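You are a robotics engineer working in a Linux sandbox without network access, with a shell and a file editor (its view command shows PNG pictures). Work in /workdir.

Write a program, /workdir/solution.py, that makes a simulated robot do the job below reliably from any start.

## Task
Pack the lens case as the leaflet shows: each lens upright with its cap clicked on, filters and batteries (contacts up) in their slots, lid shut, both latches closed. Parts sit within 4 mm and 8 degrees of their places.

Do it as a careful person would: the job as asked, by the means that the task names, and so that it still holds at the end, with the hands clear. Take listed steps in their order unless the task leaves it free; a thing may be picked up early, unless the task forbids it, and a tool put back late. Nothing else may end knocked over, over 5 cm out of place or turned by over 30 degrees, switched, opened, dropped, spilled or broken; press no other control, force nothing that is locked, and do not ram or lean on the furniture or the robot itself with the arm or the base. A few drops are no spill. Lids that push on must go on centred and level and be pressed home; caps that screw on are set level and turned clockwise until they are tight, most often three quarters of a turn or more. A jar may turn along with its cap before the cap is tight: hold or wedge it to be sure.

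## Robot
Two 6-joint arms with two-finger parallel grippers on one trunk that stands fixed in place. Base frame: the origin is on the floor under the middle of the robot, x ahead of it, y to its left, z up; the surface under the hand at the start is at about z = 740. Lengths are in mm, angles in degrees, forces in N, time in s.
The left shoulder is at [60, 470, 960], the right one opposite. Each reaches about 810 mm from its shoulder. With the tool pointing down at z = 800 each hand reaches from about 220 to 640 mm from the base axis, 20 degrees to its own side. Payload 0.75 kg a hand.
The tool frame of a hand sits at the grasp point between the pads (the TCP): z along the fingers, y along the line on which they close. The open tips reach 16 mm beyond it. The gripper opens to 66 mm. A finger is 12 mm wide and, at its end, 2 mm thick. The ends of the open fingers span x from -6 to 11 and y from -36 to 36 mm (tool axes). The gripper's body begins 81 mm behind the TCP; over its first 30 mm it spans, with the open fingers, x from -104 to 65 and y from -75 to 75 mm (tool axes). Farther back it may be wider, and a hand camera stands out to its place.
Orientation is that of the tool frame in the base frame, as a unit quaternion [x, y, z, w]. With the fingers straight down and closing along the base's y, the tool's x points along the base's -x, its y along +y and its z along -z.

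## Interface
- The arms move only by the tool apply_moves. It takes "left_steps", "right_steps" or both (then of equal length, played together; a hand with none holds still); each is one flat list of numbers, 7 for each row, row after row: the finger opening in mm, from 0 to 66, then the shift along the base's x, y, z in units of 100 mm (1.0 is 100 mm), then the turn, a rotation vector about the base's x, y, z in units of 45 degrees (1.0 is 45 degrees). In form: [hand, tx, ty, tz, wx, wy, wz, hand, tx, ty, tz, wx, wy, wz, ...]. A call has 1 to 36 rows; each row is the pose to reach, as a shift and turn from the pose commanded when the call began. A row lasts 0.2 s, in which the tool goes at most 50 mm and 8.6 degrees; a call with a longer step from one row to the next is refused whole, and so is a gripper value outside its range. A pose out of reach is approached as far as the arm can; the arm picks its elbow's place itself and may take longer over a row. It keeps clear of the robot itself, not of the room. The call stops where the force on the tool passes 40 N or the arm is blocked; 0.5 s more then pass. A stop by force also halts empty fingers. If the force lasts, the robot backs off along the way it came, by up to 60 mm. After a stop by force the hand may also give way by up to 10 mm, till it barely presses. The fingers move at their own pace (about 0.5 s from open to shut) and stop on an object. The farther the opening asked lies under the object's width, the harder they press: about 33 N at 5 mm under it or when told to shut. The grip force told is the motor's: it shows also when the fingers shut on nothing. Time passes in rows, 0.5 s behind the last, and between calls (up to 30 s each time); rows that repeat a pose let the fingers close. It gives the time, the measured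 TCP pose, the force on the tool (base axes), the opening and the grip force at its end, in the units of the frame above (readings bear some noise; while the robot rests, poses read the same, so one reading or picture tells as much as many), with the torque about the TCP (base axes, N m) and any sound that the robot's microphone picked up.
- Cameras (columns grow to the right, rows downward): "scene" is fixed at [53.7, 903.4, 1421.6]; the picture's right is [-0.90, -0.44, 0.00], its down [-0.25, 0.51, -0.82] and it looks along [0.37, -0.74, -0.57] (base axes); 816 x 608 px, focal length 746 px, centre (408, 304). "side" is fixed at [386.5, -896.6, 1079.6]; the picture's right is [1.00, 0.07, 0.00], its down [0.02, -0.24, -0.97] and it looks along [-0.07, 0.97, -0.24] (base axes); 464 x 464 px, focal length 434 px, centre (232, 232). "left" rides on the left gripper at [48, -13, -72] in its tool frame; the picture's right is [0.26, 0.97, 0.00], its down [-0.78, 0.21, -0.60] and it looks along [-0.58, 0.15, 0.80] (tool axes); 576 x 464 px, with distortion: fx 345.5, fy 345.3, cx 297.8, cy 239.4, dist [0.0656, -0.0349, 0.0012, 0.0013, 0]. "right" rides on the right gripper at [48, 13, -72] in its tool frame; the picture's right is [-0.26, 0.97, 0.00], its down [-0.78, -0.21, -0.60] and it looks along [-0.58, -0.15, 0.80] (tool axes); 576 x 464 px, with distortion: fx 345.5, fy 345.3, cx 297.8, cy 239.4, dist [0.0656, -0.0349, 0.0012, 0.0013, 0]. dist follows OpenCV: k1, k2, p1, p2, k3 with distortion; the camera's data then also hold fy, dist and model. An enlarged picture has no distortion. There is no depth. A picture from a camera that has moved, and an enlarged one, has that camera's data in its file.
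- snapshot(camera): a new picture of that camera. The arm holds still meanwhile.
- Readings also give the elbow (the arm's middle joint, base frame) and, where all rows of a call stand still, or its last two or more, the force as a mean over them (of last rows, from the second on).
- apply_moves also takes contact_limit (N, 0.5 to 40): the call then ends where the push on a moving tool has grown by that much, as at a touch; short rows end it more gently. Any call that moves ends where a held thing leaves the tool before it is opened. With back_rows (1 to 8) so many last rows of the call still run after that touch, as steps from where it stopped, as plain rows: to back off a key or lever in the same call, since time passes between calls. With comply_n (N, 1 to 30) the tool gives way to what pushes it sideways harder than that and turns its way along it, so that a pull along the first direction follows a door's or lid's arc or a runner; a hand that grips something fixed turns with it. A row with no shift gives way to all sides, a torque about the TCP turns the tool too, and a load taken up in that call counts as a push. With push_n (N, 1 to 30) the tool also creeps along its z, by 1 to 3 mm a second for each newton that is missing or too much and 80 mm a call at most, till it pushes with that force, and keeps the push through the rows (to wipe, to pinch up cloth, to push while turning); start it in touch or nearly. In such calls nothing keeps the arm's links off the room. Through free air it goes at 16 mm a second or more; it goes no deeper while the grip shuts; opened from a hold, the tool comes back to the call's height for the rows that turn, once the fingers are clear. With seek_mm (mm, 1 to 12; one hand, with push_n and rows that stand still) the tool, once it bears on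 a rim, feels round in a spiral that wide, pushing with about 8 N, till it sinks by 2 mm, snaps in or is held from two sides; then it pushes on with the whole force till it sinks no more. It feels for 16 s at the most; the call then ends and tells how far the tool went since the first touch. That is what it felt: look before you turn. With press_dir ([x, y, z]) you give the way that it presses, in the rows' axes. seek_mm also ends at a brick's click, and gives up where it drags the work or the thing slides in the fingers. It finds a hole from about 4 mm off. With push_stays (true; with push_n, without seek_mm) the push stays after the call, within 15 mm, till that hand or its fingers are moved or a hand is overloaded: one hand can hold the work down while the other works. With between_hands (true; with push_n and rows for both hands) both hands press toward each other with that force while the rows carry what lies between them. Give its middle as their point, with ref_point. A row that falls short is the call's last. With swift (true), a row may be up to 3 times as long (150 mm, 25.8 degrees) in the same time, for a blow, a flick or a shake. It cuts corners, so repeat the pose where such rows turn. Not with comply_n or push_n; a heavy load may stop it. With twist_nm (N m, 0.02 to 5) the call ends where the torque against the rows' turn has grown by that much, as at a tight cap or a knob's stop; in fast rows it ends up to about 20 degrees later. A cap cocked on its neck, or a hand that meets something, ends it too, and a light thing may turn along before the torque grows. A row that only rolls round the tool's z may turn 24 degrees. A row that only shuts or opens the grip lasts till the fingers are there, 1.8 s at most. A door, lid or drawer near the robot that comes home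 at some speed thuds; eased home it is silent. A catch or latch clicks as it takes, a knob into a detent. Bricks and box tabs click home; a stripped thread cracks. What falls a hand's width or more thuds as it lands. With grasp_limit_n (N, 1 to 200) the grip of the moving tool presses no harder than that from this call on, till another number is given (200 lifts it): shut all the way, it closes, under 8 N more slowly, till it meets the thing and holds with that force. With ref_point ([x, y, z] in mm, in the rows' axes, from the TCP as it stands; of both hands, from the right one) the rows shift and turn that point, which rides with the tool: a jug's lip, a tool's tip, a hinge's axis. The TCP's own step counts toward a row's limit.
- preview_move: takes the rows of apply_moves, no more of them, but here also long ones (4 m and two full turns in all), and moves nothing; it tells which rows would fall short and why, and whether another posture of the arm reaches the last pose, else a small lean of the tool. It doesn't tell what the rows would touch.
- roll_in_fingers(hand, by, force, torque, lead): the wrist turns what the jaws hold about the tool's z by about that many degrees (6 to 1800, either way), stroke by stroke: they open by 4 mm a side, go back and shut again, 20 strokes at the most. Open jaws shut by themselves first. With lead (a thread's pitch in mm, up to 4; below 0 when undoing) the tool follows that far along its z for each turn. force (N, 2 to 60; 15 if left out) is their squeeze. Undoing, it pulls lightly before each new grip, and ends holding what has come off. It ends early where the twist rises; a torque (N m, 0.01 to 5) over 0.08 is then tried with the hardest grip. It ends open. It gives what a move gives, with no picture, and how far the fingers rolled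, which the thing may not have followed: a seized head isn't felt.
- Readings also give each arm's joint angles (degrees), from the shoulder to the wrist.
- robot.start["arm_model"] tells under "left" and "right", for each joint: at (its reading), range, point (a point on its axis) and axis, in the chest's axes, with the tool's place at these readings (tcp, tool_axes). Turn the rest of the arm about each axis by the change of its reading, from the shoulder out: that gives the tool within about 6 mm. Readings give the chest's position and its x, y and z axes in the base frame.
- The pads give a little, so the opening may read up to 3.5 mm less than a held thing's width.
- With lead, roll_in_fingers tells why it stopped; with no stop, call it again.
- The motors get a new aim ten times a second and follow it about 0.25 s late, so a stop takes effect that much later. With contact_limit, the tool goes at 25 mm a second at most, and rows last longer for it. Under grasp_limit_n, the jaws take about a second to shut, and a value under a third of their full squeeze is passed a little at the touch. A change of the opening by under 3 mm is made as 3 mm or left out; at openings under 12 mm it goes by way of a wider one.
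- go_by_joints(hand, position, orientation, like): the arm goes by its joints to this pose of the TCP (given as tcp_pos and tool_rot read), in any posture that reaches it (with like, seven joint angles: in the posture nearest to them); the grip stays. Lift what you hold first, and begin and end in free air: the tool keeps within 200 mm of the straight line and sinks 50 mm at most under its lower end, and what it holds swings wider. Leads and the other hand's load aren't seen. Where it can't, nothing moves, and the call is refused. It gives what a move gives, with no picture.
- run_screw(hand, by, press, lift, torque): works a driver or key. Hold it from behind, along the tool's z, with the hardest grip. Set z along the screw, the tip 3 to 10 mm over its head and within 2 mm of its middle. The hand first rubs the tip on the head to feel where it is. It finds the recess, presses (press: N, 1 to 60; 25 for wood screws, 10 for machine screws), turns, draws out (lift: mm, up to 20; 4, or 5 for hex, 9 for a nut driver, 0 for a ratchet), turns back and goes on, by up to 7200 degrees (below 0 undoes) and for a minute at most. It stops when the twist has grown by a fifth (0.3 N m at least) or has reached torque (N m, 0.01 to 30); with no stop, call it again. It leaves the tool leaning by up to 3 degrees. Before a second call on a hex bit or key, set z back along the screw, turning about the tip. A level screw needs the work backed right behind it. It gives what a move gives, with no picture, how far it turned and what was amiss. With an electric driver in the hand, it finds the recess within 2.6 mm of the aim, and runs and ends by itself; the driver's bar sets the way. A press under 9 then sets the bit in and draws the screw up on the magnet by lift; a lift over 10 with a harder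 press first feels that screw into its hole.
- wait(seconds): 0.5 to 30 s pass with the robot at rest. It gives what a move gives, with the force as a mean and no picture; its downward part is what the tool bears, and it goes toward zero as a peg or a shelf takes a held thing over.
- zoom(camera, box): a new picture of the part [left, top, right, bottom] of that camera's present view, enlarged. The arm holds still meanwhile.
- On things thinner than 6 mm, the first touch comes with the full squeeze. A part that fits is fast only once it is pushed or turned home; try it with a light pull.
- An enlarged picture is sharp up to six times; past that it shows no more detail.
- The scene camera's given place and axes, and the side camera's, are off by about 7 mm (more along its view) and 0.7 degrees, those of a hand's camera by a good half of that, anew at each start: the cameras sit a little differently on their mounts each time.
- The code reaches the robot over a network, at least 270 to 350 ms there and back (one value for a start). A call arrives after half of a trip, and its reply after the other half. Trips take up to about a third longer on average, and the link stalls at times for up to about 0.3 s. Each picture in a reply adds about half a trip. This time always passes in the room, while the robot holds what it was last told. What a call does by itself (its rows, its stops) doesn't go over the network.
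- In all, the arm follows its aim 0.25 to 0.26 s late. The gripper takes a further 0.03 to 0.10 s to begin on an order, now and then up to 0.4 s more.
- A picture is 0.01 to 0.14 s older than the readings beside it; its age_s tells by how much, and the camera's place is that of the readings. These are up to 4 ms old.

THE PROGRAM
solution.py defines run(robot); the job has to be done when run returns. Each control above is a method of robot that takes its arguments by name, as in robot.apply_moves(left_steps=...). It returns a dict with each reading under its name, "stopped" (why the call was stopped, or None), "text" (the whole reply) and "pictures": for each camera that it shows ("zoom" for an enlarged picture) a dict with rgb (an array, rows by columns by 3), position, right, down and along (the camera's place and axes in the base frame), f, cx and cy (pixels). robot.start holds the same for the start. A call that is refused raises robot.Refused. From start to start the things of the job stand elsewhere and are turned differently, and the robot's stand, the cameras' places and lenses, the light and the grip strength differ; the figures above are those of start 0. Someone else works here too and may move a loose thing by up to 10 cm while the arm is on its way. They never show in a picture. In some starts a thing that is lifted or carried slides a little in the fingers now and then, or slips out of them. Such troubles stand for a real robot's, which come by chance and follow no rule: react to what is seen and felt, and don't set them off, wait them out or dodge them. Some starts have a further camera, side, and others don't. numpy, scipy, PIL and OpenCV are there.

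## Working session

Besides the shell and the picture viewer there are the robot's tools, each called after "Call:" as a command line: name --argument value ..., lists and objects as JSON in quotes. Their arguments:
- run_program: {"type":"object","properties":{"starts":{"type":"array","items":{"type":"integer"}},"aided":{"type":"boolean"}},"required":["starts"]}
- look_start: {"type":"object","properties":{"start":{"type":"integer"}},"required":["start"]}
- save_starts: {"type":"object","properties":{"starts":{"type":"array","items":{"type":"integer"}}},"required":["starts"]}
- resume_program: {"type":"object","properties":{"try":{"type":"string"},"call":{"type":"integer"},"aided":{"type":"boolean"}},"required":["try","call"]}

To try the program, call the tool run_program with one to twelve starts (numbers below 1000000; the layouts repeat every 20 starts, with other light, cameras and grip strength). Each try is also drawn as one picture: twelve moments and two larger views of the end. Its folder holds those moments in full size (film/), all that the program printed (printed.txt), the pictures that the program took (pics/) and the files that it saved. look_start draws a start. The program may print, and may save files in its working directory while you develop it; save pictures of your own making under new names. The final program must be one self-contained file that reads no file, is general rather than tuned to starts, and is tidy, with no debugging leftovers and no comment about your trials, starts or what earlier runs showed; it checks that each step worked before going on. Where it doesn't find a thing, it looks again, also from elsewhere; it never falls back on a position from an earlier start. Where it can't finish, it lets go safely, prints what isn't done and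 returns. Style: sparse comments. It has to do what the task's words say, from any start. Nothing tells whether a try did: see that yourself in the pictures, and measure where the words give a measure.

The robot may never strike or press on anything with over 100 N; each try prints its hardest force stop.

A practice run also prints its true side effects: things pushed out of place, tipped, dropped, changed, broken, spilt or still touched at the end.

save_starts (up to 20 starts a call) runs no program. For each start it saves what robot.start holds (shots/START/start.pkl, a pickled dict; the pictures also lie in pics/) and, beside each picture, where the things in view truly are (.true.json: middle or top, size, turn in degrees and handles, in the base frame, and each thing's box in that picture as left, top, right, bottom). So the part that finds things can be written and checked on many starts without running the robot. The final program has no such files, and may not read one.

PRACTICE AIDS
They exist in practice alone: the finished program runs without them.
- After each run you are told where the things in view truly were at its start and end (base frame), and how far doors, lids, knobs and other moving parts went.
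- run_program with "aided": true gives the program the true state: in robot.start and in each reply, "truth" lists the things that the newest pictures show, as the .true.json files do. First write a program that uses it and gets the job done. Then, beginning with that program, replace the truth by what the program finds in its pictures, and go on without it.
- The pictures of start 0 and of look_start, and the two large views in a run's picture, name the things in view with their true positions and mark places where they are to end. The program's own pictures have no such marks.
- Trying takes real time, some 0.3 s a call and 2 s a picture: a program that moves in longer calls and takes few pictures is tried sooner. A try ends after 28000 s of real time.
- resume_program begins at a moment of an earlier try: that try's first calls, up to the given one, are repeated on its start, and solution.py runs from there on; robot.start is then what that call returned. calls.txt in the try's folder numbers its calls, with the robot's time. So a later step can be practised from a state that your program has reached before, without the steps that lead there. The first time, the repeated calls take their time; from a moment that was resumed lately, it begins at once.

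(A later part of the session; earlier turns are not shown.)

```bash
cd /workdir; ls; wc -l src/* exp/* tools/*
```

```text
exp
pics
runs
shots
solution.py
src
start0
tmp
tools
   69 src/calib.py
  127 src/edges.py
   67 src/gripper.py
  165 src/hand.py
  119 src/kin.py
  162 src/kit.py
  118 src/plan.py
   59 src/view.py
   43 exp/basic.py
   17 exp/e1.py
   21 exp/e10.py
   25 exp/e11.py
   25 exp/e2.py
   47 exp/e3.py
   35 exp/e4.py
   42 exp/e5.py
   23 exp/e6.py
    8 exp/e7.py
   28 exp/e8.py
   46 exp/e9.py
  137 exp/lab.py
    3 tools/b.sh
   71 tools/ba.py
   38 tools/ba2.py
   48 tools/ba3.py
   17 tools/build.py
   19 tools/dev.py
   62 tools/fing.py
   12 tools/layouts.py
   16 tools/layouts2.py
   18 tools/mont.py
 1687 total
```

```bash
cd /workdir; cat src/kin.py src/view.py src/edges.py
```

```text
import numpy as np
from scipy.spatial.transform import Rotation

UP = np.array([0.0, 0.0, 1.0])


def unit(v):
    v = np.asarray(v, float)
    return v / (np.linalg.norm(v, axis=-1, keepdims=True) + 1e-12)


def rot(v):
    """Rotation matrix of a rotation vector in radians."""
    x, y, z = v
    a = (x * x + y * y + z * z) ** 0.5
    K = np.array([[0, -z, y], [z, 0, -x], [-y, x, 0]], float)
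    if a < 1e-9:
        return np.eye(3) + K
    return np.eye(3) + np.sin(a) / a * K + (1 - np.cos(a)) / (a * a) * K @ K


def rotvec(R):
    return Rotation.from_matrix(R).as_rotvec()


def rx(deg):
    return rot((np.radians(deg), 0, 0))


def ry(deg):
    return rot((0, np.radians(deg), 0))


def rz(deg):
    return rot((0, 0, np.radians(deg)))


def pose(R=None, p=(0, 0, 0)):
    T = np.eye(4)
    if R is not None:
        T[:3, :3] = R
    T[:3, 3] = p
    return T


def inv(T):
    return pose(T[:3, :3].T, -T[:3, :3].T @ T[:3, 3])


def carry(T, pts):
    return np.asarray(pts) @ T[:3, :3].T + T[:3, 3]


def shifted(T, d):
    return pose(T[:3, :3], T[:3, 3] + d)


def angle_between(A, B):
    return float(np.degrees(np.arccos(np.clip((np.trace(A[:3, :3].T @ B[:3, :3]) - 1) / 2, -1, 1))))


def tool_rot(heading, tilt, spin=0.0):
    """Fingers lean by tilt towards heading; with spin 0 the camera is on that far side."""
    return rz(heading) @ ry(-tilt) @ np.diag([1.0, -1.0, -1.0]) @ rz(spin)


class Chain:
    """Kinematics of one arm; angles are six joint readings in degrees."""
    ORDER = [0, 1, 3, 4, 5, 6]

    def __init__(self, model, chest):
        P = np.array(model["point"])[self.ORDER]
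        A = unit(np.array(model["axis"])[self.ORDER])
        at = np.array(model["at"])[self.ORDER]
        self.range = np.array(model["range"])[self.ORDER]
        self.shoulder = P[1] + chest
        tcp, tool_z = np.array(model["tcp"]), np.array(model["tool_axes"])[2]
        upper, fore = P[2] - P[1], P[4] - P[2]
        self.upper, self.fore = np.linalg.norm(upper), np.linalg.norm(fore)
        self.hand = np.linalg.norm(tcp - P[4])
        self.crank = np.degrees(np.arccos(upper[2] / self.upper)) * np.sign(np.cross(UP, upper) @ A[1]) - at[1]
        self.sign = np.array([np.sign(A[0, 2]), 1, 1, np.sign(A[3] @ fore), 1, np.sign(A[5] @ tool_z)])

    def frames(self, q):
        a = np.asarray(q) * self.sign
        R0 = rz(a[0])
        elbow = self.shoulder + R0 @ ry(a[1] + self.crank)[:, 2] * self.upper
        R2 = R0 @ ry(a[1] + a[2])
        wrist = elbow + R2[:, 2] * self.fore
        R3 = R2 @ rz(a[3])
        R5 = R3 @ ry(a[4]) @ rz(a[5])
        axes = np.array([UP, R0[:, 1], R0[:, 1], R2[:, 2], R3[:, 1], R5[:, 2]]) * self.sign[:, None]
        points = np.array([self.shoulder, self.shoulder, elbow, wrist, wrist, wrist])
        return pose(R5, wrist + R5[:, 2] * self.hand), axes, points

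    def fk(self, q):
        return self.frames(q)[0]

    def ik(self, T, near=None):
        """Elbow-up solution with the wrist bent downwards, or None where out of reach."""
        w = T[:3, 3] - T[:3, 2] * self.hand - self.shoulder
        d = np.linalg.norm(w)
        if not 60 < d < self.upper + self.fore - 0.5:
            return None
        yaw = np.degrees(np.arctan2(w[1], w[0]))
        line = np.degrees(np.arccos(w[2] / d))
        up = line - np.degrees(np.arccos((self.upper ** 2 + d * d - self.fore ** 2) / (2 * self.upper * d)))
        fo = line + np.degrees(np.arccos((self.fore ** 2 + d * d - self.upper ** 2) / (2 * self.fore * d)))
        M = (rz(yaw) @ ry(fo)).T @ T[:3, :3]
        a = np.array([yaw, up - self.crank, fo - up + self.crank, np.degrees(np.arctan2(M[1, 2], M[0, 2])),
                      np.degrees(np.arccos(np.clip(M[2, 2], -1, 1))), np.degrees(np.arctan2(M[2, 1], -M[2, 0]))])
        q = a * self.sign
        if near is not None:
            q[[3, 5]] += 360 * np.round((near[[3, 5]] - q[[3, 5]]) / 360)
        return q

    def slack(self, q):
        """Degrees left to the nearest joint limit."""
        return float(np.min(np.minimum(q - self.range[:, 0], self.range[:, 1] - q)))
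import cv2
import numpy as np
from kin import *


class View:
    """One picture with its lens model; T is the camera's pose in the world."""

    def __init__(self, pic):
        self.rgb = np.ascontiguousarray(pic["rgb"])
        self.h, self.w = self.rgb.shape[:2]
        self.f = np.array([pic["f"], pic.get("fy", pic["f"])])
        self.c = np.array([pic["cx"], pic["cy"]]) - 0.5
        self.dist = np.array(pic.get("dist", np.zeros(5)), float)
        axes = np.array([pic["right"], pic["down"], pic["along"]]).T
        self.read = pose(Rotation.from_matrix(axes).as_matrix(), pic["position"])
        self.T = self.read.copy()
        self.img = cv2.GaussianBlur(self.rgb.astype(np.float32), (0, 0), 0.7)

    def pixels(self, P):
        """Camera-frame points to pixels; points far outside the lens's cone land far outside the picture."""
        z = np.maximum(P[..., 2], 1.0)
        x, y = P[..., 0] / z, P[..., 1] / z
        k1, k2, p1, p2, k3 = self.dist
        r2 = np.minimum(x * x + y * y, 2.0)
        g = 1 + r2 * (k1 + r2 * (k2 + r2 * k3))
        xc, yc = np.clip(x, -2, 2), np.clip(y, -2, 2)
        u = x * g + 2 * p1 * xc * yc + p2 * (r2 + 2 * xc * xc)
        v = y * g + p1 * (r2 + 2 * yc * yc) + 2 * p2 * xc * yc
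        return np.stack([u, v], -1) * self.f + self.c

    def project(self, pts, T=None):
        T = self.T if T is None else T
        return self.pixels((np.asarray(pts, float) - T[:3, 3]) @ T[:3, :3])

    def rays(self, px):
        """Camera-frame directions (z = 1) of pixels."""
        px = np.asarray(px, float)
        K = np.array([[self.f[0], 0, self.c[0]], [0, self.f[1], self.c[1]], [0, 0, 1]])
        n = cv2.undistortPoints(px.reshape(-1, 1, 2), K, self.dist).reshape(px.shape)
        return np.concatenate([n, np.ones(px.shape[:-1] + (1,))], -1)

    def on_plane(self, px, z):
        d = self.rays(px) @ self.T[:3, :3].T
        return self.T[:3, 3] + d * ((z - self.T[2, 3]) / np.minimum(d[..., 2], -1e-3))[..., None]

    def inside(self, px, margin=2):
        return (px[..., 0] > margin) & (px[..., 0] < self.w - 1 - margin) & \
               (px[..., 1] > margin) & (px[..., 1] < self.h - 1 - margin)


def sample(img, px, nearest=False):
    flat = np.clip(px, -9, 9000).astype(np.float32).reshape(-1, 2)
    n = len(flat)
    padded = np.zeros((n // 512 * 512 + 512, 2), np.float32)
    padded[:n] = flat
    out = cv2.remap(img, padded.reshape(-1, 512, 2), None, cv2.INTER_NEAREST if nearest else cv2.INTER_LINEAR,
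                    borderMode=cv2.BORDER_REPLICATE)
    return out.reshape((-1,) + img.shape[2:])[:n].reshape(px.shape[:-1] + img.shape[2:])
import cv2
import numpy as np
from view import *

GREY = np.ones(3) / 3 ** 0.5


class Outline:
    """Points on edges: place, tangent, outward direction, colour step (inside minus outside; zero for any)."""

    def __init__(self, P, D, out, colour=(0, 0, 0), ridge=False, weight=1.0):
        self.P = np.asarray(P, float).reshape(-1, 3)
        n = len(self.P)
        self.D, self.out, self.colour = (np.broadcast_to(unit(a), (n, 3)) for a in (D, out, colour))
        self.ridge = np.broadcast_to(ridge, n)
        self.weight = np.broadcast_to(np.asarray(weight, float), n)

    def parts(self):
        return self.P, self.D, self.out, self.colour, self.ridge, self.weight

    def __getitem__(self, keep):
        return Outline(*(a[keep] for a in self.parts()))

    def moved(self, T):
        R = T[:3, :3].T
        return Outline(carry(T, self.P), self.D @ R, self.out @ R, self.colour, self.ridge, self.weight)


def join(outlines):
    return Outline(*(np.concatenate(a) for a in zip(*(o.parts() for o in outlines))))


def segment(a, b, out, step, trim=0.0, **kw):
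    a, b = np.asarray(a, float), np.asarray(b, float)
    length = np.linalg.norm(b - a)
    n = max(2, int(round((length - 2 * trim) / step)))
    s = (trim + (np.arange(n) + 0.5) / n * (length - 2 * trim)) / length
    return Outline(a + s[:, None] * (b - a), b - a, out, **kw)


def rectangle(centre, u, v, step, trim=0.8, **kw):
    c, u, v = (np.asarray(a, float) for a in (centre, u, v))
    return join([segment(c + a - b, c + a + b, a, step, trim, **kw) for a, b in ((u, v), (-u, v), (v, u), (-v, u))])


def circle(centre, r, n=48, **kw):
    a = (np.arange(n) + 0.5) * 2 * np.pi / n
    out = np.stack([np.cos(a), np.sin(a), 0 * a], 1)
    return Outline(np.asarray(centre) + r * out, np.cross(UP, out), out, **kw)


class Matches:
    """Edges of a picture found across an outline, up to three for each point."""

    def __init__(self, view, outline, reach, hidden=None, floor=0.035):
        px = view.project(outline.P)
        keep = view.inside(px, 3) & ((outline.P - view.T[:3, 3]) @ view.T[:3, 2] > 15)
        if hidden is not None:
            keep &= sample(hidden, px, True) == 0
        self.view, self.index = view, np.flatnonzero(keep)
        o, self.px = outline[keep], px[keep]
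        self.P, self.weight = o.P, o.weight
        along = unit(view.project(o.P + 0.2 * o.D) - self.px)
        n = np.stack([-along[:, 1], along[:, 0]], 1)
        self.n = n * np.where(np.sum(n * (view.project(o.P + 0.2 * o.out) - self.px), 1) < 0, -1, 1)[:, None]
        reach = int(np.ceil(reach))
        steps = np.arange(-reach - 3, reach + 4)
        line = self.px[:, None] + steps[:, None] * self.n[:, None]
        profile = sum(sample(view.img, line + k * along[:, None]) for k in (-1.5, 0, 1.5)) / 3
        slope = (profile[:, 1:-3] - profile[:, 3:-1]) / 2
        bend = (2 * profile[:, 2:-2] - profile[:, :-4] - profile[:, 4:]) / 3
        change = np.where(o.ridge[:, None, None], bend, slope)
        signed = np.einsum("nkc,nc->nk", change, o.colour)
        response = np.where(o.colour.any(1)[:, None], signed, np.linalg.norm(change, axis=2))
        a, b, c = response[:, :-2], response[:, 1:-1], response[:, 2:]
        strength = b / (profile[:, 3:-3].mean(2) + 25)
        good = (b > a) & (b >= c) & (strength > floor) & view.inside(line[:, 3:-3], 1)
        if hidden is not None:
            good &= sample(hidden, line[:, 3:-3], True) == 0
        strength = np.where(good, strength, 0)
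        strength[strength < 0.25 * strength.max(1, initial=0)[:, None]] = 0
        offset = steps[3:-3] + np.clip(0.5 * (a - c) / np.minimum(a - 2 * b + c, -1e-6), -0.5, 0.5)
        best = np.argsort(-strength, 1)[:, :3]
        self.strength = np.take_along_axis(strength, best, 1)
        self.offset = np.where(self.strength > 0, np.take_along_axis(offset, best, 1), 1e3)
        self.clarity = np.minimum(1, self.strength / (3 * floor))

    def residuals(self, P, T):
        """Pixels to the nearest found edge, its clarity, and how the pixels change as the points move."""
        Q = (P - T[:3, 3]) @ T[:3, :3]
        gaps = self.offset - np.sum((self.view.pixels(Q) - self.px) * self.n, 1)[:, None]
        pick = np.argmin(np.abs(gaps), 1)
        rows = np.arange(len(pick))
        g = self.n * self.view.f / np.maximum(Q[:, 2:], 1)
        g = np.column_stack([g, -np.sum(g * Q[:, :2], 1) / np.maximum(Q[:, 2], 1)])
        return gaps[rows, pick], self.clarity[rows, pick] * self.weight, g @ T[:3, :3].T


def tukey(r, scale):
    return np.maximum(0, 1 - (r / scale) ** 2) ** 2


def nudged(T, x):
    """Shift by x[:3] mm and turn about the frame's own origin by x[3:] degrees, in world axes."""
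    return pose(rot(np.radians(x[3:])) @ T[:3, :3], T[:3, 3] + x[:3])


def difference(T, T0):
    return np.concatenate([T[:3, 3] - T0[:3, 3], np.degrees(rotvec(T[:3, :3] @ T0[:3, :3].T))])


def fit_camera(matches, T, prior, prior_info, scales):
    """Camera pose that lays the matched outlines on their edges, with its information matrix and score."""
    matches = matches if isinstance(matches, list) else [matches]
    P = np.concatenate([m.P for m in matches])

    def residuals():
        return (np.concatenate(a) for a in zip(*(m.residuals(m.P, T) for m in matches)))

    for scale in scales:
        r, w, g = residuals()
        J = -np.column_stack([g, np.radians(np.cross(P - T[:3, 3], g))])
        w = w * tukey(r, scale) / max(1.0, scale / 2) ** 2
        info = (J.T * w) @ J
        T = nudged(T, np.linalg.solve(info + prior_info, (J.T * w) @ r - prior_info @ difference(T, prior)))
    r, w, _ = residuals()
    return T, info, float(np.sum(w * tukey(r, 2.0)))
```

```bash
cd /workdir; cat src/kit.py src/gripper.py src/calib.py
```

```text
import cv2
import numpy as np
from edges import *

# The world frame is the kit's: its origin lies on the mat under the middle of the case, x points to the hinge.
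X, Y = np.eye(3)[:2]
TABLE, FOAM, RIM = -11.0, 40.0, 45.0
CASE = np.array([90.0, 145.0])
MAT = np.array([[-123.3, -397.9], [163.3, 397.9]])
HINGE = np.array([92.0, 0.0, RIM])
LATCH_PIVOTS = [np.array([-98.0, y, 23.0]) for y in (85.0, -85.0)]
LENS_HOLES = {"green": (103.0, 23.0), "blue": (41.0, 25.5), "yellow": (-27.0, 28.0), "red": (-101.0, 30.5)}
FILTER_SLOTS = {"amber": 112.0, "blue": 70.0, "grey": 28.0}
BATTERY_SLOTS = (-40.0, -100.0)
LENS_ROW, TAG_ROW, SLOT_ROW = 28.0, 71.0, -50.0
TINT = {"green": (-1, 1, -1), "blue": (-1, 0, 2), "yellow": (2, 1, -1), "red": (2, -1, -1), "amber": (2, 0.5, -1),
        "grey": (1, 1, 1)}


class Solid:
    """A box or an upright cylinder, by the pose of its middle and its half sizes."""

    def __init__(self, T, half, round_=False):
        self.T, self.half, self.round = T, np.asarray(half, float), round_

    def at(self, T):
        return Solid(T, self.half, self.round)

    def distance(self, pts):
        p = np.abs((pts - self.T[:3, 3]) @ self.T[:3, :3])
        if self.round:
            d = np.stack([np.hypot(p[..., 0], p[..., 1]) - self.half[0], p[..., 2] - self.half[2]], -1)
        else:
            d = p - self.half
        return np.linalg.norm(np.maximum(d, 0), axis=-1) + np.minimum(d.max(-1), 0)

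    def points(self, step=25.0):
        """Points on the solid's edges and sides."""
        axes = [np.linspace(-h, h, int(np.ceil(2 * h / step)) + 1) for h in self.half]
        if self.round:
            P = np.concatenate([circle((0, 0, z), self.half[0], 20).P for z in axes[2]])
        else:
            P = np.stack(np.meshgrid(*axes), -1).reshape(-1, 3)
            P = P[np.any(np.abs(P) > self.half - 1e-6, 1)]
        return carry(self.T, P)


def block(low, high):
    low, high = np.asarray(low, float), np.asarray(high, float)
    return Solid(pose(None, (low + high) / 2), (high - low) / 2)


def lid_pose(angle):
    return pose(ry(angle), HINGE)


def lid_solid(angle):
    return Solid(lid_pose(angle) @ pose(None, (-92, 0, 23)), (90, 145, 23))


CASE_SOLID = block((-90, -145, 0), (90, 145, RIM))


def hull_mask(view, clouds, grow=0):
    """Pixels covered by the convex hulls of clouds of world points."""
    mask = np.zeros((view.h, view.w), np.uint8)
    for pts in clouds:
        Q = (pts - view.T[:3, 3]) @ view.T[:3, :3]
        Q = Q[Q[:, 2] > 4]
        if len(Q) > 2:
            cv2.fillConvexPoly(mask, cv2.convexHull(np.round(view.pixels(Q)).astype(np.int32)), 1)
    return cv2.dilate(mask, np.ones((2 * grow + 1,) * 2, np.uint8)) if grow else mask


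def kit_outlines():
    holes, marks, mat = [], [], []
    for colour, (y, r) in LENS_HOLES.items():
        holes.append(circle((LENS_ROW, y, FOAM), r, 44, colour=-GREY))
        marks.append(rectangle((TAG_ROW, y, FOAM + 0.1), 5.05 * X, 12.05 * Y, 2.5, colour=TINT[colour]))
    for colour, y in FILTER_SLOTS.items():
        holes.append(rectangle((SLOT_ROW, y, FOAM), 25.9 * X, 4.5 * Y, 4, colour=-GREY))
        marks.append(rectangle((SLOT_ROW, y - 14, FOAM + 0.1), 13.05 * X, 5.05 * Y, 2.5, colour=TINT[colour]))
    for y in BATTERY_SLOTS:
        holes.append(rectangle((SLOT_ROW, y, FOAM), 20 * X, 11.5 * Y, 4, colour=-GREY))
    rim = rectangle((0, 0, 44.4), 86.3 * X, 141.3 * Y, 5, 14, colour=np.negative(TINT["yellow"]), weight=0.4)
    for x in np.linspace(-108.1, 148.1, 14):
        mat.append(segment((x, -377.9, 0), (x, 377.9, 0), X, 9, colour=GREY, ridge=True, weight=0.6))
    for y in np.linspace(-377.9, 377.9, 39):
        mat.append(segment((-108.1, y, 0), (148.1, y, 0), Y, 9, colour=GREY, ridge=True, weight=0.6))
    middle, half = MAT.mean(0), (MAT[1] - MAT[0]) / 2
    mat.append(rectangle((*middle, 0), half[0] * X, half[1] * Y, 6, 3, colour=(-1, 0.6, 1), weight=0.5))
    return join(holes), join(marks + [rim]), join(mat)


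HOLES, MARKS, MAT_LINES = kit_outlines()


def kit_outline(view, case_open=True):
    """The edges of the case and the mat that can show from this camera's place."""
    to_camera = view.T[:3, 3] - HOLES.P
    holes = HOLES[np.sum(to_camera * HOLES.out, 1) < -0.08 * to_camera[:, 2]]
    mat = MAT_LINES[sample(hull_mask(view, [CASE_SOLID.points()], 4), view.project(MAT_LINES.P), True) == 0]
    return join([holes, MARKS, mat]) if case_open else mat


def track(view, prior, cov, hidden, case_open=True):
    """Finds the camera's pose near prior from the kit's edges; gives their information matrix and score."""
    view.T = prior
    prior_info = np.linalg.inv(cov)
    outline = kit_outline(view, case_open)
    draws = np.random.default_rng(0).multivariate_normal(np.zeros(6), cov, 60)
    probe = view.on_plane(view.c + np.array([[0, 0], [-150, -120], [150, -120]]), 0)
    spread = np.sqrt(np.mean([(view.project(probe, nudged(prior, d)) - view.project(probe)) ** 2 for d in draws[:20]]))
    outline = outline[view.inside(view.project(outline.P), -5 * spread)]
    best = (-np.inf, prior, np.zeros((6, 6)), 0.0)
    for k in range(int(np.clip((spread / 2) ** 2, 1, 60))):
        view.T = nudged(prior, draws[k] * (k > 0))
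        reach = min(12, 4 + 2.5 * spread)
        m = Matches(view, outline[::2], reach, hidden)
        view.T = fit_camera(m, view.T, prior, prior_info, np.geomspace(reach, 3, 6))[0]
        m = Matches(view, outline, 4, hidden)
        T, info, score = fit_camera(m, view.T, prior, prior_info, [3, 2, 1.5, 1.5])
        d = difference(T, prior)
        if score - d @ prior_info @ d / 2 > best[0]:
            best = (score - d @ prior_info @ d / 2, T, info, score)
    view.T = best[1]
    return best[2], best[3]


def tint_masks(rgb, white=(1, 1, 1)):
    """Pixels of the four strong colours that mark lenses, caps and holes."""
    hsv = cv2.cvtColor(cv2.GaussianBlur(rgb.astype(np.float32), (0, 0), 1) / np.float32(white) / 255, cv2.COLOR_RGB2HSV)
    hue, sat, lit = hsv[..., 0], hsv[..., 1], hsv[..., 2] > 0.1
    return {"green": lit & (hue > 80) & (hue < 165) & (sat > 0.27), "blue": lit & (hue > 200) & (hue < 250) & (sat > 0.27),
            "yellow": lit & (hue > 26) & (hue < 60) & (sat > 0.55), "red": lit & ((hue < 13) | (hue > 340)) & (sat > 0.55)}


def find_kit(view, height):
    """The kit's pose in the frame of view.T from the row of four colour tags, or None."""
    spots = {}
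    for colour, mask in tint_masks(view.rgb).items():
        _, _, stats, middles = cv2.connectedComponentsWithStats(mask.astype(np.uint8))
        P = view.on_plane(middles, height + FOAM)
        area = stats[:, 4] * (np.linalg.norm(P - view.T[:3, 3], axis=1) / view.f[0]) ** 2
        spots[colour] = P[(area > 100) & (area < 600)] @ np.array([1, 1j, 0])
    tags = {colour: TAG_ROW + 1j * y for colour, (y, _) in LENS_HOLES.items()}
    best = (2.0, None)
    for a, b in (("green", "red"), ("green", "yellow"), ("blue", "red")):
        for pa in spots[a]:
            for pb in spots[b]:
                k = (pb - pa) / (tags[b] - tags[a])
                origin = pa - k * tags[a]
                misses = [np.abs(spots[c] - origin - k * tags[c]).min(initial=99) for c in tags]
                score = sum(max(0, 1 - miss / 8) for miss in misses)
                if 0.8 < abs(k) < 1.25 and score > best[0]:
                    best = (score, (k, origin))
    if best[1] is None:
        return None
    k, origin = best[1]
    eye = view.T[:3, 3]
    on_foam = eye + (np.array([origin.real, origin.imag, height + FOAM]) - eye) / abs(k)
    return pose(rz(np.degrees(np.angle(k))), on_foam - FOAM * UP)
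import numpy as np
from kit import *

OPEN = 66.0
TIP = np.array([3.9, 0.0, 16.0])


def finger_outline(width):
    parts = []
    for s in (-1, 1):
        y = s * (width / 2 - 0.13)
        back, front = np.array([-0.98, y, 16]), np.array([8.84, y, 16])
        outer = front + (0, s * 2.13, 0)
        parts += [segment(back, back + 56 * np.array([-0.36, s * 0.1, -1]), (-1, -s, 0), 2.5, 1.5, colour=-GREY),
                  segment(outer, outer + 31 * np.array([0.2, s * 0.44, -1]), (1, s * 0.3, 0.5), 2, 1.5, colour=-GREY),
                  segment(back, front, (0, -s, 0.3), 1, 1, colour=-GREY)]
    return join(parts)


def finger_section(width, side, z):
    """Corners of a finger's cross-section at tool height z."""
    d = 16 - z
    y = width / 2 - 0.13
    return np.array([[x, side * (y + t), z] for x in (-1 - 0.36 * d, 8.9 + 0.2 * d) for t in (0.1 * d, min(2.2 + 0.44 * d, 30))])


def finger_hulls(width):
    hulls = []
    for s in (-1, 1):
        hulls.append(np.concatenate([finger_section(width, s, z) for z in (16, -45, -66)]))
        shoulder = [(20, -40), (28.5, -53), (29.5, -58), (27, -63), (19, -68), (17, -80), (-20, -68)]
        hulls.append(np.array([[x, s * (width / 2 + t), z] for x, z in shoulder for t in (5.5, 18, 31)]))
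    return hulls


def finger_points(width):
    pts = []
    for s in (-1, 1):
        for z in (16, 11, 5, -2, -10, -20, -31, -43, -55, -67):
            c = finger_section(width, s, z)
            pts += [c, (c[:2] + c[2:]) / 2]
    return np.concatenate(pts)


# The rail, the wrist, the bracket on its two levels, and the camera.
BODY = np.concatenate([block(*b).points(18) for b in (
    ((-22, -76, -112), (24, 76, -81)), ((-36, -28, -215), (26, 28, -112)), ((-106, -23, -150), (-40, 23, -104)),
    ((-132, -23, -145), (-92, 23, -97)), ((32, -26, -98), (66, 26, -66)))])


def fit_mount(views, given, start=None):
    """The camera's pose on the gripper, from the fingers' edges in (view, opening) pairs."""
    info = np.diag([1 / 16] * 3 + [1 / 0.09] * 3)
    rng = np.random.default_rng(0)
    starts = [start] if start is not None else [given @ pose(None, rng.normal(size=3) * (3, 3, 5)) for _ in range(24)]
    best = (-1, given)
    for M in starts:
        for reach, scales in ((16, [16, 12, 8, 6, 4]), (4, [4, 3, 2, 2]))[start is not None:]:
            matches = []
            for view, width in views:
                keep, view.T = view.T, M
                matches.append(Matches(view, finger_outline(width), reach))
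                view.T = keep
            M, _, score = fit_camera(matches, M, given, info, scales)
        if score > best[0]:
            best = (score, M)
    return best[1], best[0] / len(views)
import numpy as np
from gripper import *


class Calibration:
    """What the pictures tell of one arm's true pose: its stand, its joints' offsets and its camera's mount."""
    SPREAD = np.array([12, 12, 8, 0.3, 0.3, 3.0] + [1.0, 1.2, 1.2, 2.0, 2.0, 2.0] + [1.2] * 3 + [0.25] * 3)
    WOBBLE = np.diag([0.5, 0.5, 0.5, 0.14, 0.14, 0.1]) ** 2

    def __init__(self, chain, mount):
        self.chain, self.mount = chain, mount
        self.restart(np.eye(4))

    def restart(self, stand):
        self.stand, self.x, self.cov = stand, np.zeros(18), np.diag(self.SPREAD ** 2)
        self.seen, self.fix = [], None

    def base(self):
        return nudged(self.stand, self.x[:6])

    def seat(self):
        return self.mount @ pose(rot(np.radians(self.x[15:])), self.x[12:15])

    def camera(self, q):
        """The camera's pose at readings q, and its derivatives by the unknowns."""
        B = self.base()
        T, axes, points = self.chain.frames(q + self.x[6:12])
        C = B @ T @ self.seat()
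        turns = np.concatenate([np.eye(3), axes @ B[:3, :3].T, C[:3, :3].T])
        about = np.concatenate([[B[:3, 3]] * 3, carry(B, points), [C[:3, 3]] * 3])
        J = np.zeros((6, 18))
        J[:3, :3], J[:3, 12:15] = np.eye(3), C[:3, :3]
        J[:, np.r_[3:12, 15:18]] = np.column_stack([np.radians(np.cross(turns, C[:3, 3] - about)), turns]).T
        return C, J

    def expect(self, q):
        C, J = self.camera(q)
        return C, J @ self.cov @ J.T + 2 * self.WOBBLE

    def learn(self, q, C, info):
        self.seen = self.seen[-70:] + [(q, C, info - info @ np.linalg.solve(info + np.linalg.inv(self.WOBBLE), info))]
        for _ in range(2):
            H, b = np.diag(self.SPREAD ** -2), -self.x / self.SPREAD ** 2
            for q_seen, C_seen, W in self.seen:
                model, J = self.camera(q_seen)
                r = difference(C_seen, model)
                W = W / (1 + r @ W @ r / 30)
                H, b = H + J.T @ W @ J, b + J.T @ W @ r
            self.cov = np.linalg.inv(H)
            self.x = self.x + self.cov @ b
        self.fix = None
        tool = self.tool(q)
        self.fix = (tool, difference(C @ inv(self.mount), tool))

    def local(self, T):
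        """What the last picture showed beyond the model; it fades with the distance from there."""
        if self.fix is None:
            return np.zeros(6)
        at, fix = self.fix
        return fix * np.exp(-np.sum((T[:3, 3] - at[:3, 3]) ** 2) / 120 ** 2 - angle_between(T, at) ** 2 / 30 ** 2)

    def tool(self, q):
        T = self.base() @ self.chain.fk(q + self.x[6:12]) @ self.seat() @ inv(self.mount)
        return nudged(T, self.local(T))

    def joints(self, T, near=None):
        T = nudged(T, -self.local(T))
        q = self.chain.ik(inv(self.base()) @ T @ self.mount @ inv(self.seat()), near)
        return None if q is None else q - self.x[6:12]
```

```bash
cd /workdir; cat src/hand.py src/plan.py
```

```text
import numpy as np
from calib import *


def blend(A, B, s):
    return pose(rot(s * rotvec(B[:3, :3] @ A[:3, :3].T)) @ A[:3, :3], A[:3, 3] + s * (B[:3, 3] - A[:3, 3]))


def apart(A, B):
    """Distance between two poses in mm, a degree counting as five."""
    return max(float(np.linalg.norm(A[:3, 3] - B[:3, 3])), 5 * angle_between(A, B))


class OutOfReach(Exception):
    pass


class Hand:
    """One arm. Its aims allow for the sag and drag of its soft joints; poses are true ones in the kit's frame."""
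    SAG = np.array([0, 0.137, 0.175, 1.0, 0.4, 0])
    DRAG = np.array([0.18, 0.6, 0.45, 0.22, 0.05, 0.22])
    GIVE = np.degrees(1 / np.array([43, 265, 227, 10.4, 37, 10.4]))
    HOOK = np.array([0.6, 0, 0, -1.0, 0, 1.2])

    def __init__(self, robot, side):
        start = robot.start
        self.robot, self.side = robot, side
        self.chain = Chain(start["arm_model"][side], np.array(start["chest position"]))
        self.grip, self.load, self.bias = OPEN, 0.0, np.zeros(6)
        self.take(robot.wait(seconds=1.0))
        self.lose_aim()
        view = View(robot.snapshot(camera=side)["pictures"][side])
        self.given = inv(self.chain.fk(self.q)) @ view.read
        self.calib = Calibration(self.chain, fit_mount([(view, self.width)], self.given)[0])

    def take(self, reply):
        def get(name):
            return np.array(reply[f"{self.side}_{name}"])
        q = get("joint angles")[Chain.ORDER]
        T, axes, points = self.chain.frames(q)
        J = np.vstack([np.radians(np.cross(axes, T[:3, 3] - points)).T, axes.T, 1.3 * np.eye(6)])
        miss = difference(pose(Rotation.from_quat(get("tool_rot")).as_matrix(), get("tcp_pos")), T)
        self.q = q + np.linalg.lstsq(J, np.r_[miss, np.zeros(6)], rcond=None)[0]
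        self.width, self.squeeze, self.force = float(get("grip_width")), float(get("gripper_force")), get("force")
        self.reply = reply

    @property
    def T(self):
        return self.calib.tool(self.q)

    def lose_aim(self):
        self.aim, self.synced = self.chain.fk(self.q), False

    def torques(self, q, point, force):
        _, axes, points = self.chain.frames(q)
        return np.sum(axes * np.cross((point - points) / 1000, force), 1)

    def sag(self, q):
        T, axes, points = self.chain.frames(q)
        shoulder, elbow, wrist = points[1:4]
        masses = np.array([(shoulder + elbow) / 2, (elbow + wrist) / 2, wrist + T[:3, :3] @ (-10, 0, 70), T[:3, 3]])
        torques = np.einsum("jc,mjc->mj", axes, np.cross((masses[:, None] - points) / 1000, -9.81 * UP))
        own = 0.8 * torques[0] * (np.arange(6) < 2) + 0.85 * torques[1] * (np.arange(6) < 3) + 0.95 * torques[2]
        return self.SAG * own + self.GIVE * self.load * torques[3] - self.bias

    def joints(self, T, near=None):
        q = self.calib.joints(T, self.q if near is None else near)
        if q is None or self.chain.slack(q) < 2.5:
            raise OutOfReach
        return q

    def line(self, poses, q=None):
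        """Joint readings along straight lines through the poses."""
        path = [self.q if q is None else q]
        A = self.calib.tool(path[0])
        for B in poses:
            n = int(apart(A, B) / 10) + 1
            for k in range(1, n + 1):
                path.append(self.joints(blend(A, B, k / n), path[-1]))
            A = B

    def timed(self, path, speed=35, fine=False, push=None):
        """Joint aims, one for each row, that take the readings along a path; fine ones end very gently."""
        poses = [self.chain.fk(q) for q in path]
        s = np.cumsum([0] + [apart(a, b) + 1e-6 for a, b in zip(poses, poses[1:])])
        left, marks = 0.0, [s[-1]]
        while True:
            braked = max(min(0.16 + 1.1 * left ** 0.5, 5.5), 0.5 * left - 7) if fine else 3 + 0.7 * left
            left += min(speed, braked, 5 + 0.45 * (s[-1] - left))
            if left >= s[-1] - 0.5:
                break
            marks.insert(0, s[-1] - left)
        at = np.array([0.0] + marks)
        qs = np.stack([np.interp(at, s, path[:, j]) for j in range(6)], 1)
        ways = np.tanh(np.diff(qs, axis=0) / np.maximum(np.diff(at), 1e-3)[:, None] / 0.012)
        self.goal = qs[-1]
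        return [q - self.sag(q) + self.DRAG * way for q, way in zip(qs[1:], ways)]

    def send(self, aims, **options):
        """Plays joint aims as rows; tells whether they ran to their end."""
        poses, last = [], self.aim
        for T in map(self.chain.fk, aims):
            n = int(apart(last, T) / 42) + 1
            poses += [blend(last, T, k / n) for k in range(1, n + 1)]
            last = T
        cut = (len(poses) - 1) % 36 + 1
        while poses:
            rows = []
            for T in poses[:cut]:
                d = difference(T, self.aim)
                rows += [self.grip, *(d[:3] / 100), *(d[3:] / 45)]
            self.take(self.robot.apply_moves(**{self.side + "_steps": [float(v) for v in rows]}, **options))
            self.aim, poses, cut = poses[cut - 1], poses[cut:], 36
            if self.reply["stopped"] or "short by" in self.reply["text"]:
                self.lose_aim()
                return False
        return True

    def follow(self, path, speed=35, fine=False, **options):
        return self.send(self.timed(path, speed, fine), **options)

    def move(self, *poses, **options):
        return self.follow(self.line(poses), **options)

    def descent(self, T, height, along=UP, near=None):
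        """A path down to T on which the joints that would stand still come in early, always from one side."""
        path = self.line([T], self.joints(shifted(T, height * along), near))
        s = np.linspace(0, 1, 17)
        path = np.stack([np.interp(s, np.linspace(0, 1, len(path)), path[:, j]) for j in range(6)], 1)
        return path + np.outer(np.maximum(0, 1 - s / 0.75) ** 1.5, self.HOOK)

    def adapt(self, gain=0.8):
        self.bias = np.clip(self.bias + gain * (self.goal - self.q), -1.5, 1.5)

    def settle(self, T, tolerance, tries=5, height=22, along=UP):
        """Small corrections stick in the joints, so each one is a hop and a new, smooth approach."""
        for _ in range(tries):
            path = self.descent(T, height, along)
            up = self.timed(self.line([self.calib.tool(path[0])]), 14)
            self.send(up + up[-1:] + self.timed(path, 14, True))
            miss = self.T[:3, 3] - T[:3, 3]
            deep = miss @ along
            if np.linalg.norm(miss - deep * along) < tolerance and abs(deep) < 1 + tolerance:
                return True
            self.adapt()
        return False

    def jump(self, q):
        T, like = self.chain.fk(q - self.sag(q)), np.zeros(7)
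        like[Chain.ORDER] = q
        self.take(self.robot.go_by_joints(hand=self.side, position=T[:3, 3].tolist(), like=like.tolist(),
                                          orientation=Rotation.from_matrix(T[:3, :3]).as_quat().tolist()))
        self.aim, self.synced = T, True

    def fingers(self, grip, **options):
        self.grip = grip
        self.take(self.robot.apply_moves(**{self.side + "_steps": [float(grip)] + [0.0] * 6}, **options))

    def picture(self):
        view = View(self.robot.snapshot(camera=self.side)["pictures"][self.side])
        self.q = self.chain.ik(view.read @ inv(self.given), self.q)
        view.q, view.width = self.q, self.width
        view.T = self.T @ self.calib.mount
        return view
import numpy as np
from hand import *

PINCH = np.array([3.9, 0.0, 12.0])


def furniture(hand):
    """What stands fixed: table, mat, case, latches, leaflet, and the robot's own platform."""
    solids = [block((-400, -900, -200), (900, 1200, TABLE)), block((*MAT[0], TABLE), (*MAT[1], 0)),
              block((*-CASE, 0), (*CASE, FOAM)), block((-112, -345, 0), (-38, -185, 16))]
    for s in (-1, 1):
        solids += [block((88 * s - 2, -145, 0), (88 * s + 2, 145, RIM)), block((-90, 143 * s - 2, 0), (90, 143 * s + 2, RIM)),
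                   block((-140, 85 * s - 17, 15), (-90, 85 * s + 17, 38))]
    solids.append(Solid(pose(ry(22), (180, 420, TABLE)) @ pose(None, (50, 0, 165)), (50, 290, 165)))
    platform = block((-400, -800, 600), (168, 800, 823))
    return solids + [platform.at(hand.calib.base() @ platform.T)]


def nearest(pts, solids, far=40.0):
    low, high = pts.min(0), pts.max(0)
    middle, radius = (low + high) / 2, np.linalg.norm(high - low) / 2
    return min([far] + [s.distance(pts).min() for s in solids if s.distance(middle) < radius + far])


def body_points(hand, T, q):
    elbow, wrist = carry(hand.calib.base(), hand.chain.frames(q)[2][2:4])
    return np.vstack([carry(T, BODY), np.linspace(wrist, elbow, 8) - 32 * UP])


def posture(hand, T):
    """Joint readings for a pose that leaves room to work, or None."""
    q = hand.calib.joints(T)
    if q is None or hand.chain.slack(q) < 7 or q[4] < 14 or abs(q[3]) > 115 or q[2] < 24:
        return None
    return q


def stance(hand, T, width, solids, rise=30.0):
    """How ill a pose suits the arm and its surroundings, coming down from above; None where it won't do."""
    q = posture(hand, T)
    if q is None or posture(hand, shifted(T, rise * UP)) is None:
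        return None
    fingers = carry(T, finger_points(width))
    tips = nearest(np.vstack([fingers + h * UP for h in (0, rise / 2, rise)]), solids[2:])
    floor = nearest(fingers, solids[:2])
    if tips < 1 or floor < 0.3:
        return None
    body = body_points(hand, T, q)
    room = min(nearest(body, solids), nearest(body + rise * UP, solids))
    if room < 9:
        return None
    return 6 / min(tips, 8) + 40 / min(room - 5, 25) + abs(q[3]) / 60 + 25 / min(q[4], 45) + 60 / min(q[2], 50) \
        + 4 / min(hand.chain.slack(q), 20)


def route(hand, goal, solids, held=None):
    """Joint path to the readings goal: up, across and down, clear of the solids; held is in the tool's frame."""
    ends = [hand.T, hand.calib.tool(goal)]
    carried = finger_points(hand.width)[::2]
    if held is not None:
        carried = np.vstack([carried, held.points(15)])

    def room(q):
        T = hand.calib.tool(q)
        return min(nearest(carry(T, carried), solids), nearest(body_points(hand, T, q), solids))

    def clear(path, needs):
        return all(hand.chain.slack(q) > 3 and room(q) > need for q, need in zip(path, np.broadcast_to(needs, len(path))))

    def climb(q, T, z, back):
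        if z <= T[2, 3] + 5:
            return q[None]
        to_shoulder = unit((carry(hand.calib.base(), hand.chain.shoulder) - T[:3, 3]) * (1, 1, 0))
        rise = z - T[2, 3]
        stops = [shifted(T, min(rise, 60) * UP), shifted(T, rise * UP + back * max(0, rise - 60) * to_shoulder)]
        try:
            path = hand.line(stops, q)
        except OutOfReach:
            return None
        return path if path[:, 4].min() > 6 and clear(path[2::2], min(room(q), 8) - 3) else None

    def across(a, b):
        return np.linspace(a, b, int(np.abs(a - b).max() / 4) + 2)

    def level(path):
        """The same way with the tool turning about the vertical, as far as the arm can."""
        if held is None:
            return path
        poses = [hand.calib.tool(q) for q in path]
        yaw = np.unwrap([np.arctan2(T[1, 1], T[0, 1]) for T in poses])
        first, last = (pose(rot(-yaw[k] * UP) @ poses[k][:3, :3]) for k in (0, -1))
        for share in (1.0, 0.6):
            better = [hand.calib.joints(blend(T, pose(rot(a * UP) @ blend(first, last, s)[:3, :3], T[:3, 3]), share), q)
                      for T, q, a, s in zip(poses, path, yaw, np.linspace(0, 1, len(path)))]
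            if all(q is not None and q[4] > 10 and hand.chain.slack(q) > 3 for q in better):
                return np.array(better)
        return path

    options = sorted(((z, pull) for z in (0, 90, 120, 150, 190, 240, 310) for pull in (0, 70, 150)),
                     key=lambda o: sum(max(0, o[0] - T[2, 3]) for T in ends) + 1.2 * o[1])
    climbs = {}
    for margin in (22, 12):
        for z, pull in options:
            if z not in climbs:
                climbs[z] = [next((p for p in (climb(q, T, z, back) for back in (0, 0.6)) if p is not None), None)
                             for q, T in zip((hand.q, goal), ends)]
            up, down = climbs[z]
            if up is None or down is None:
                continue
            middle = (up[-1] + down[-1]) / 2
            if pull:
                middle = hand.calib.joints(shifted(hand.calib.tool(middle), (-pull, 0, pull / 4)), middle)
                if middle is None:
                    continue
            over = level(np.vstack([across(up[-1], middle)[:-1], across(middle, down[-1])]))
            if clear(over[::-1], margin):
                return np.vstack([up[:-1], over, down[::-1][1:]])
    raise OutOfReach
```

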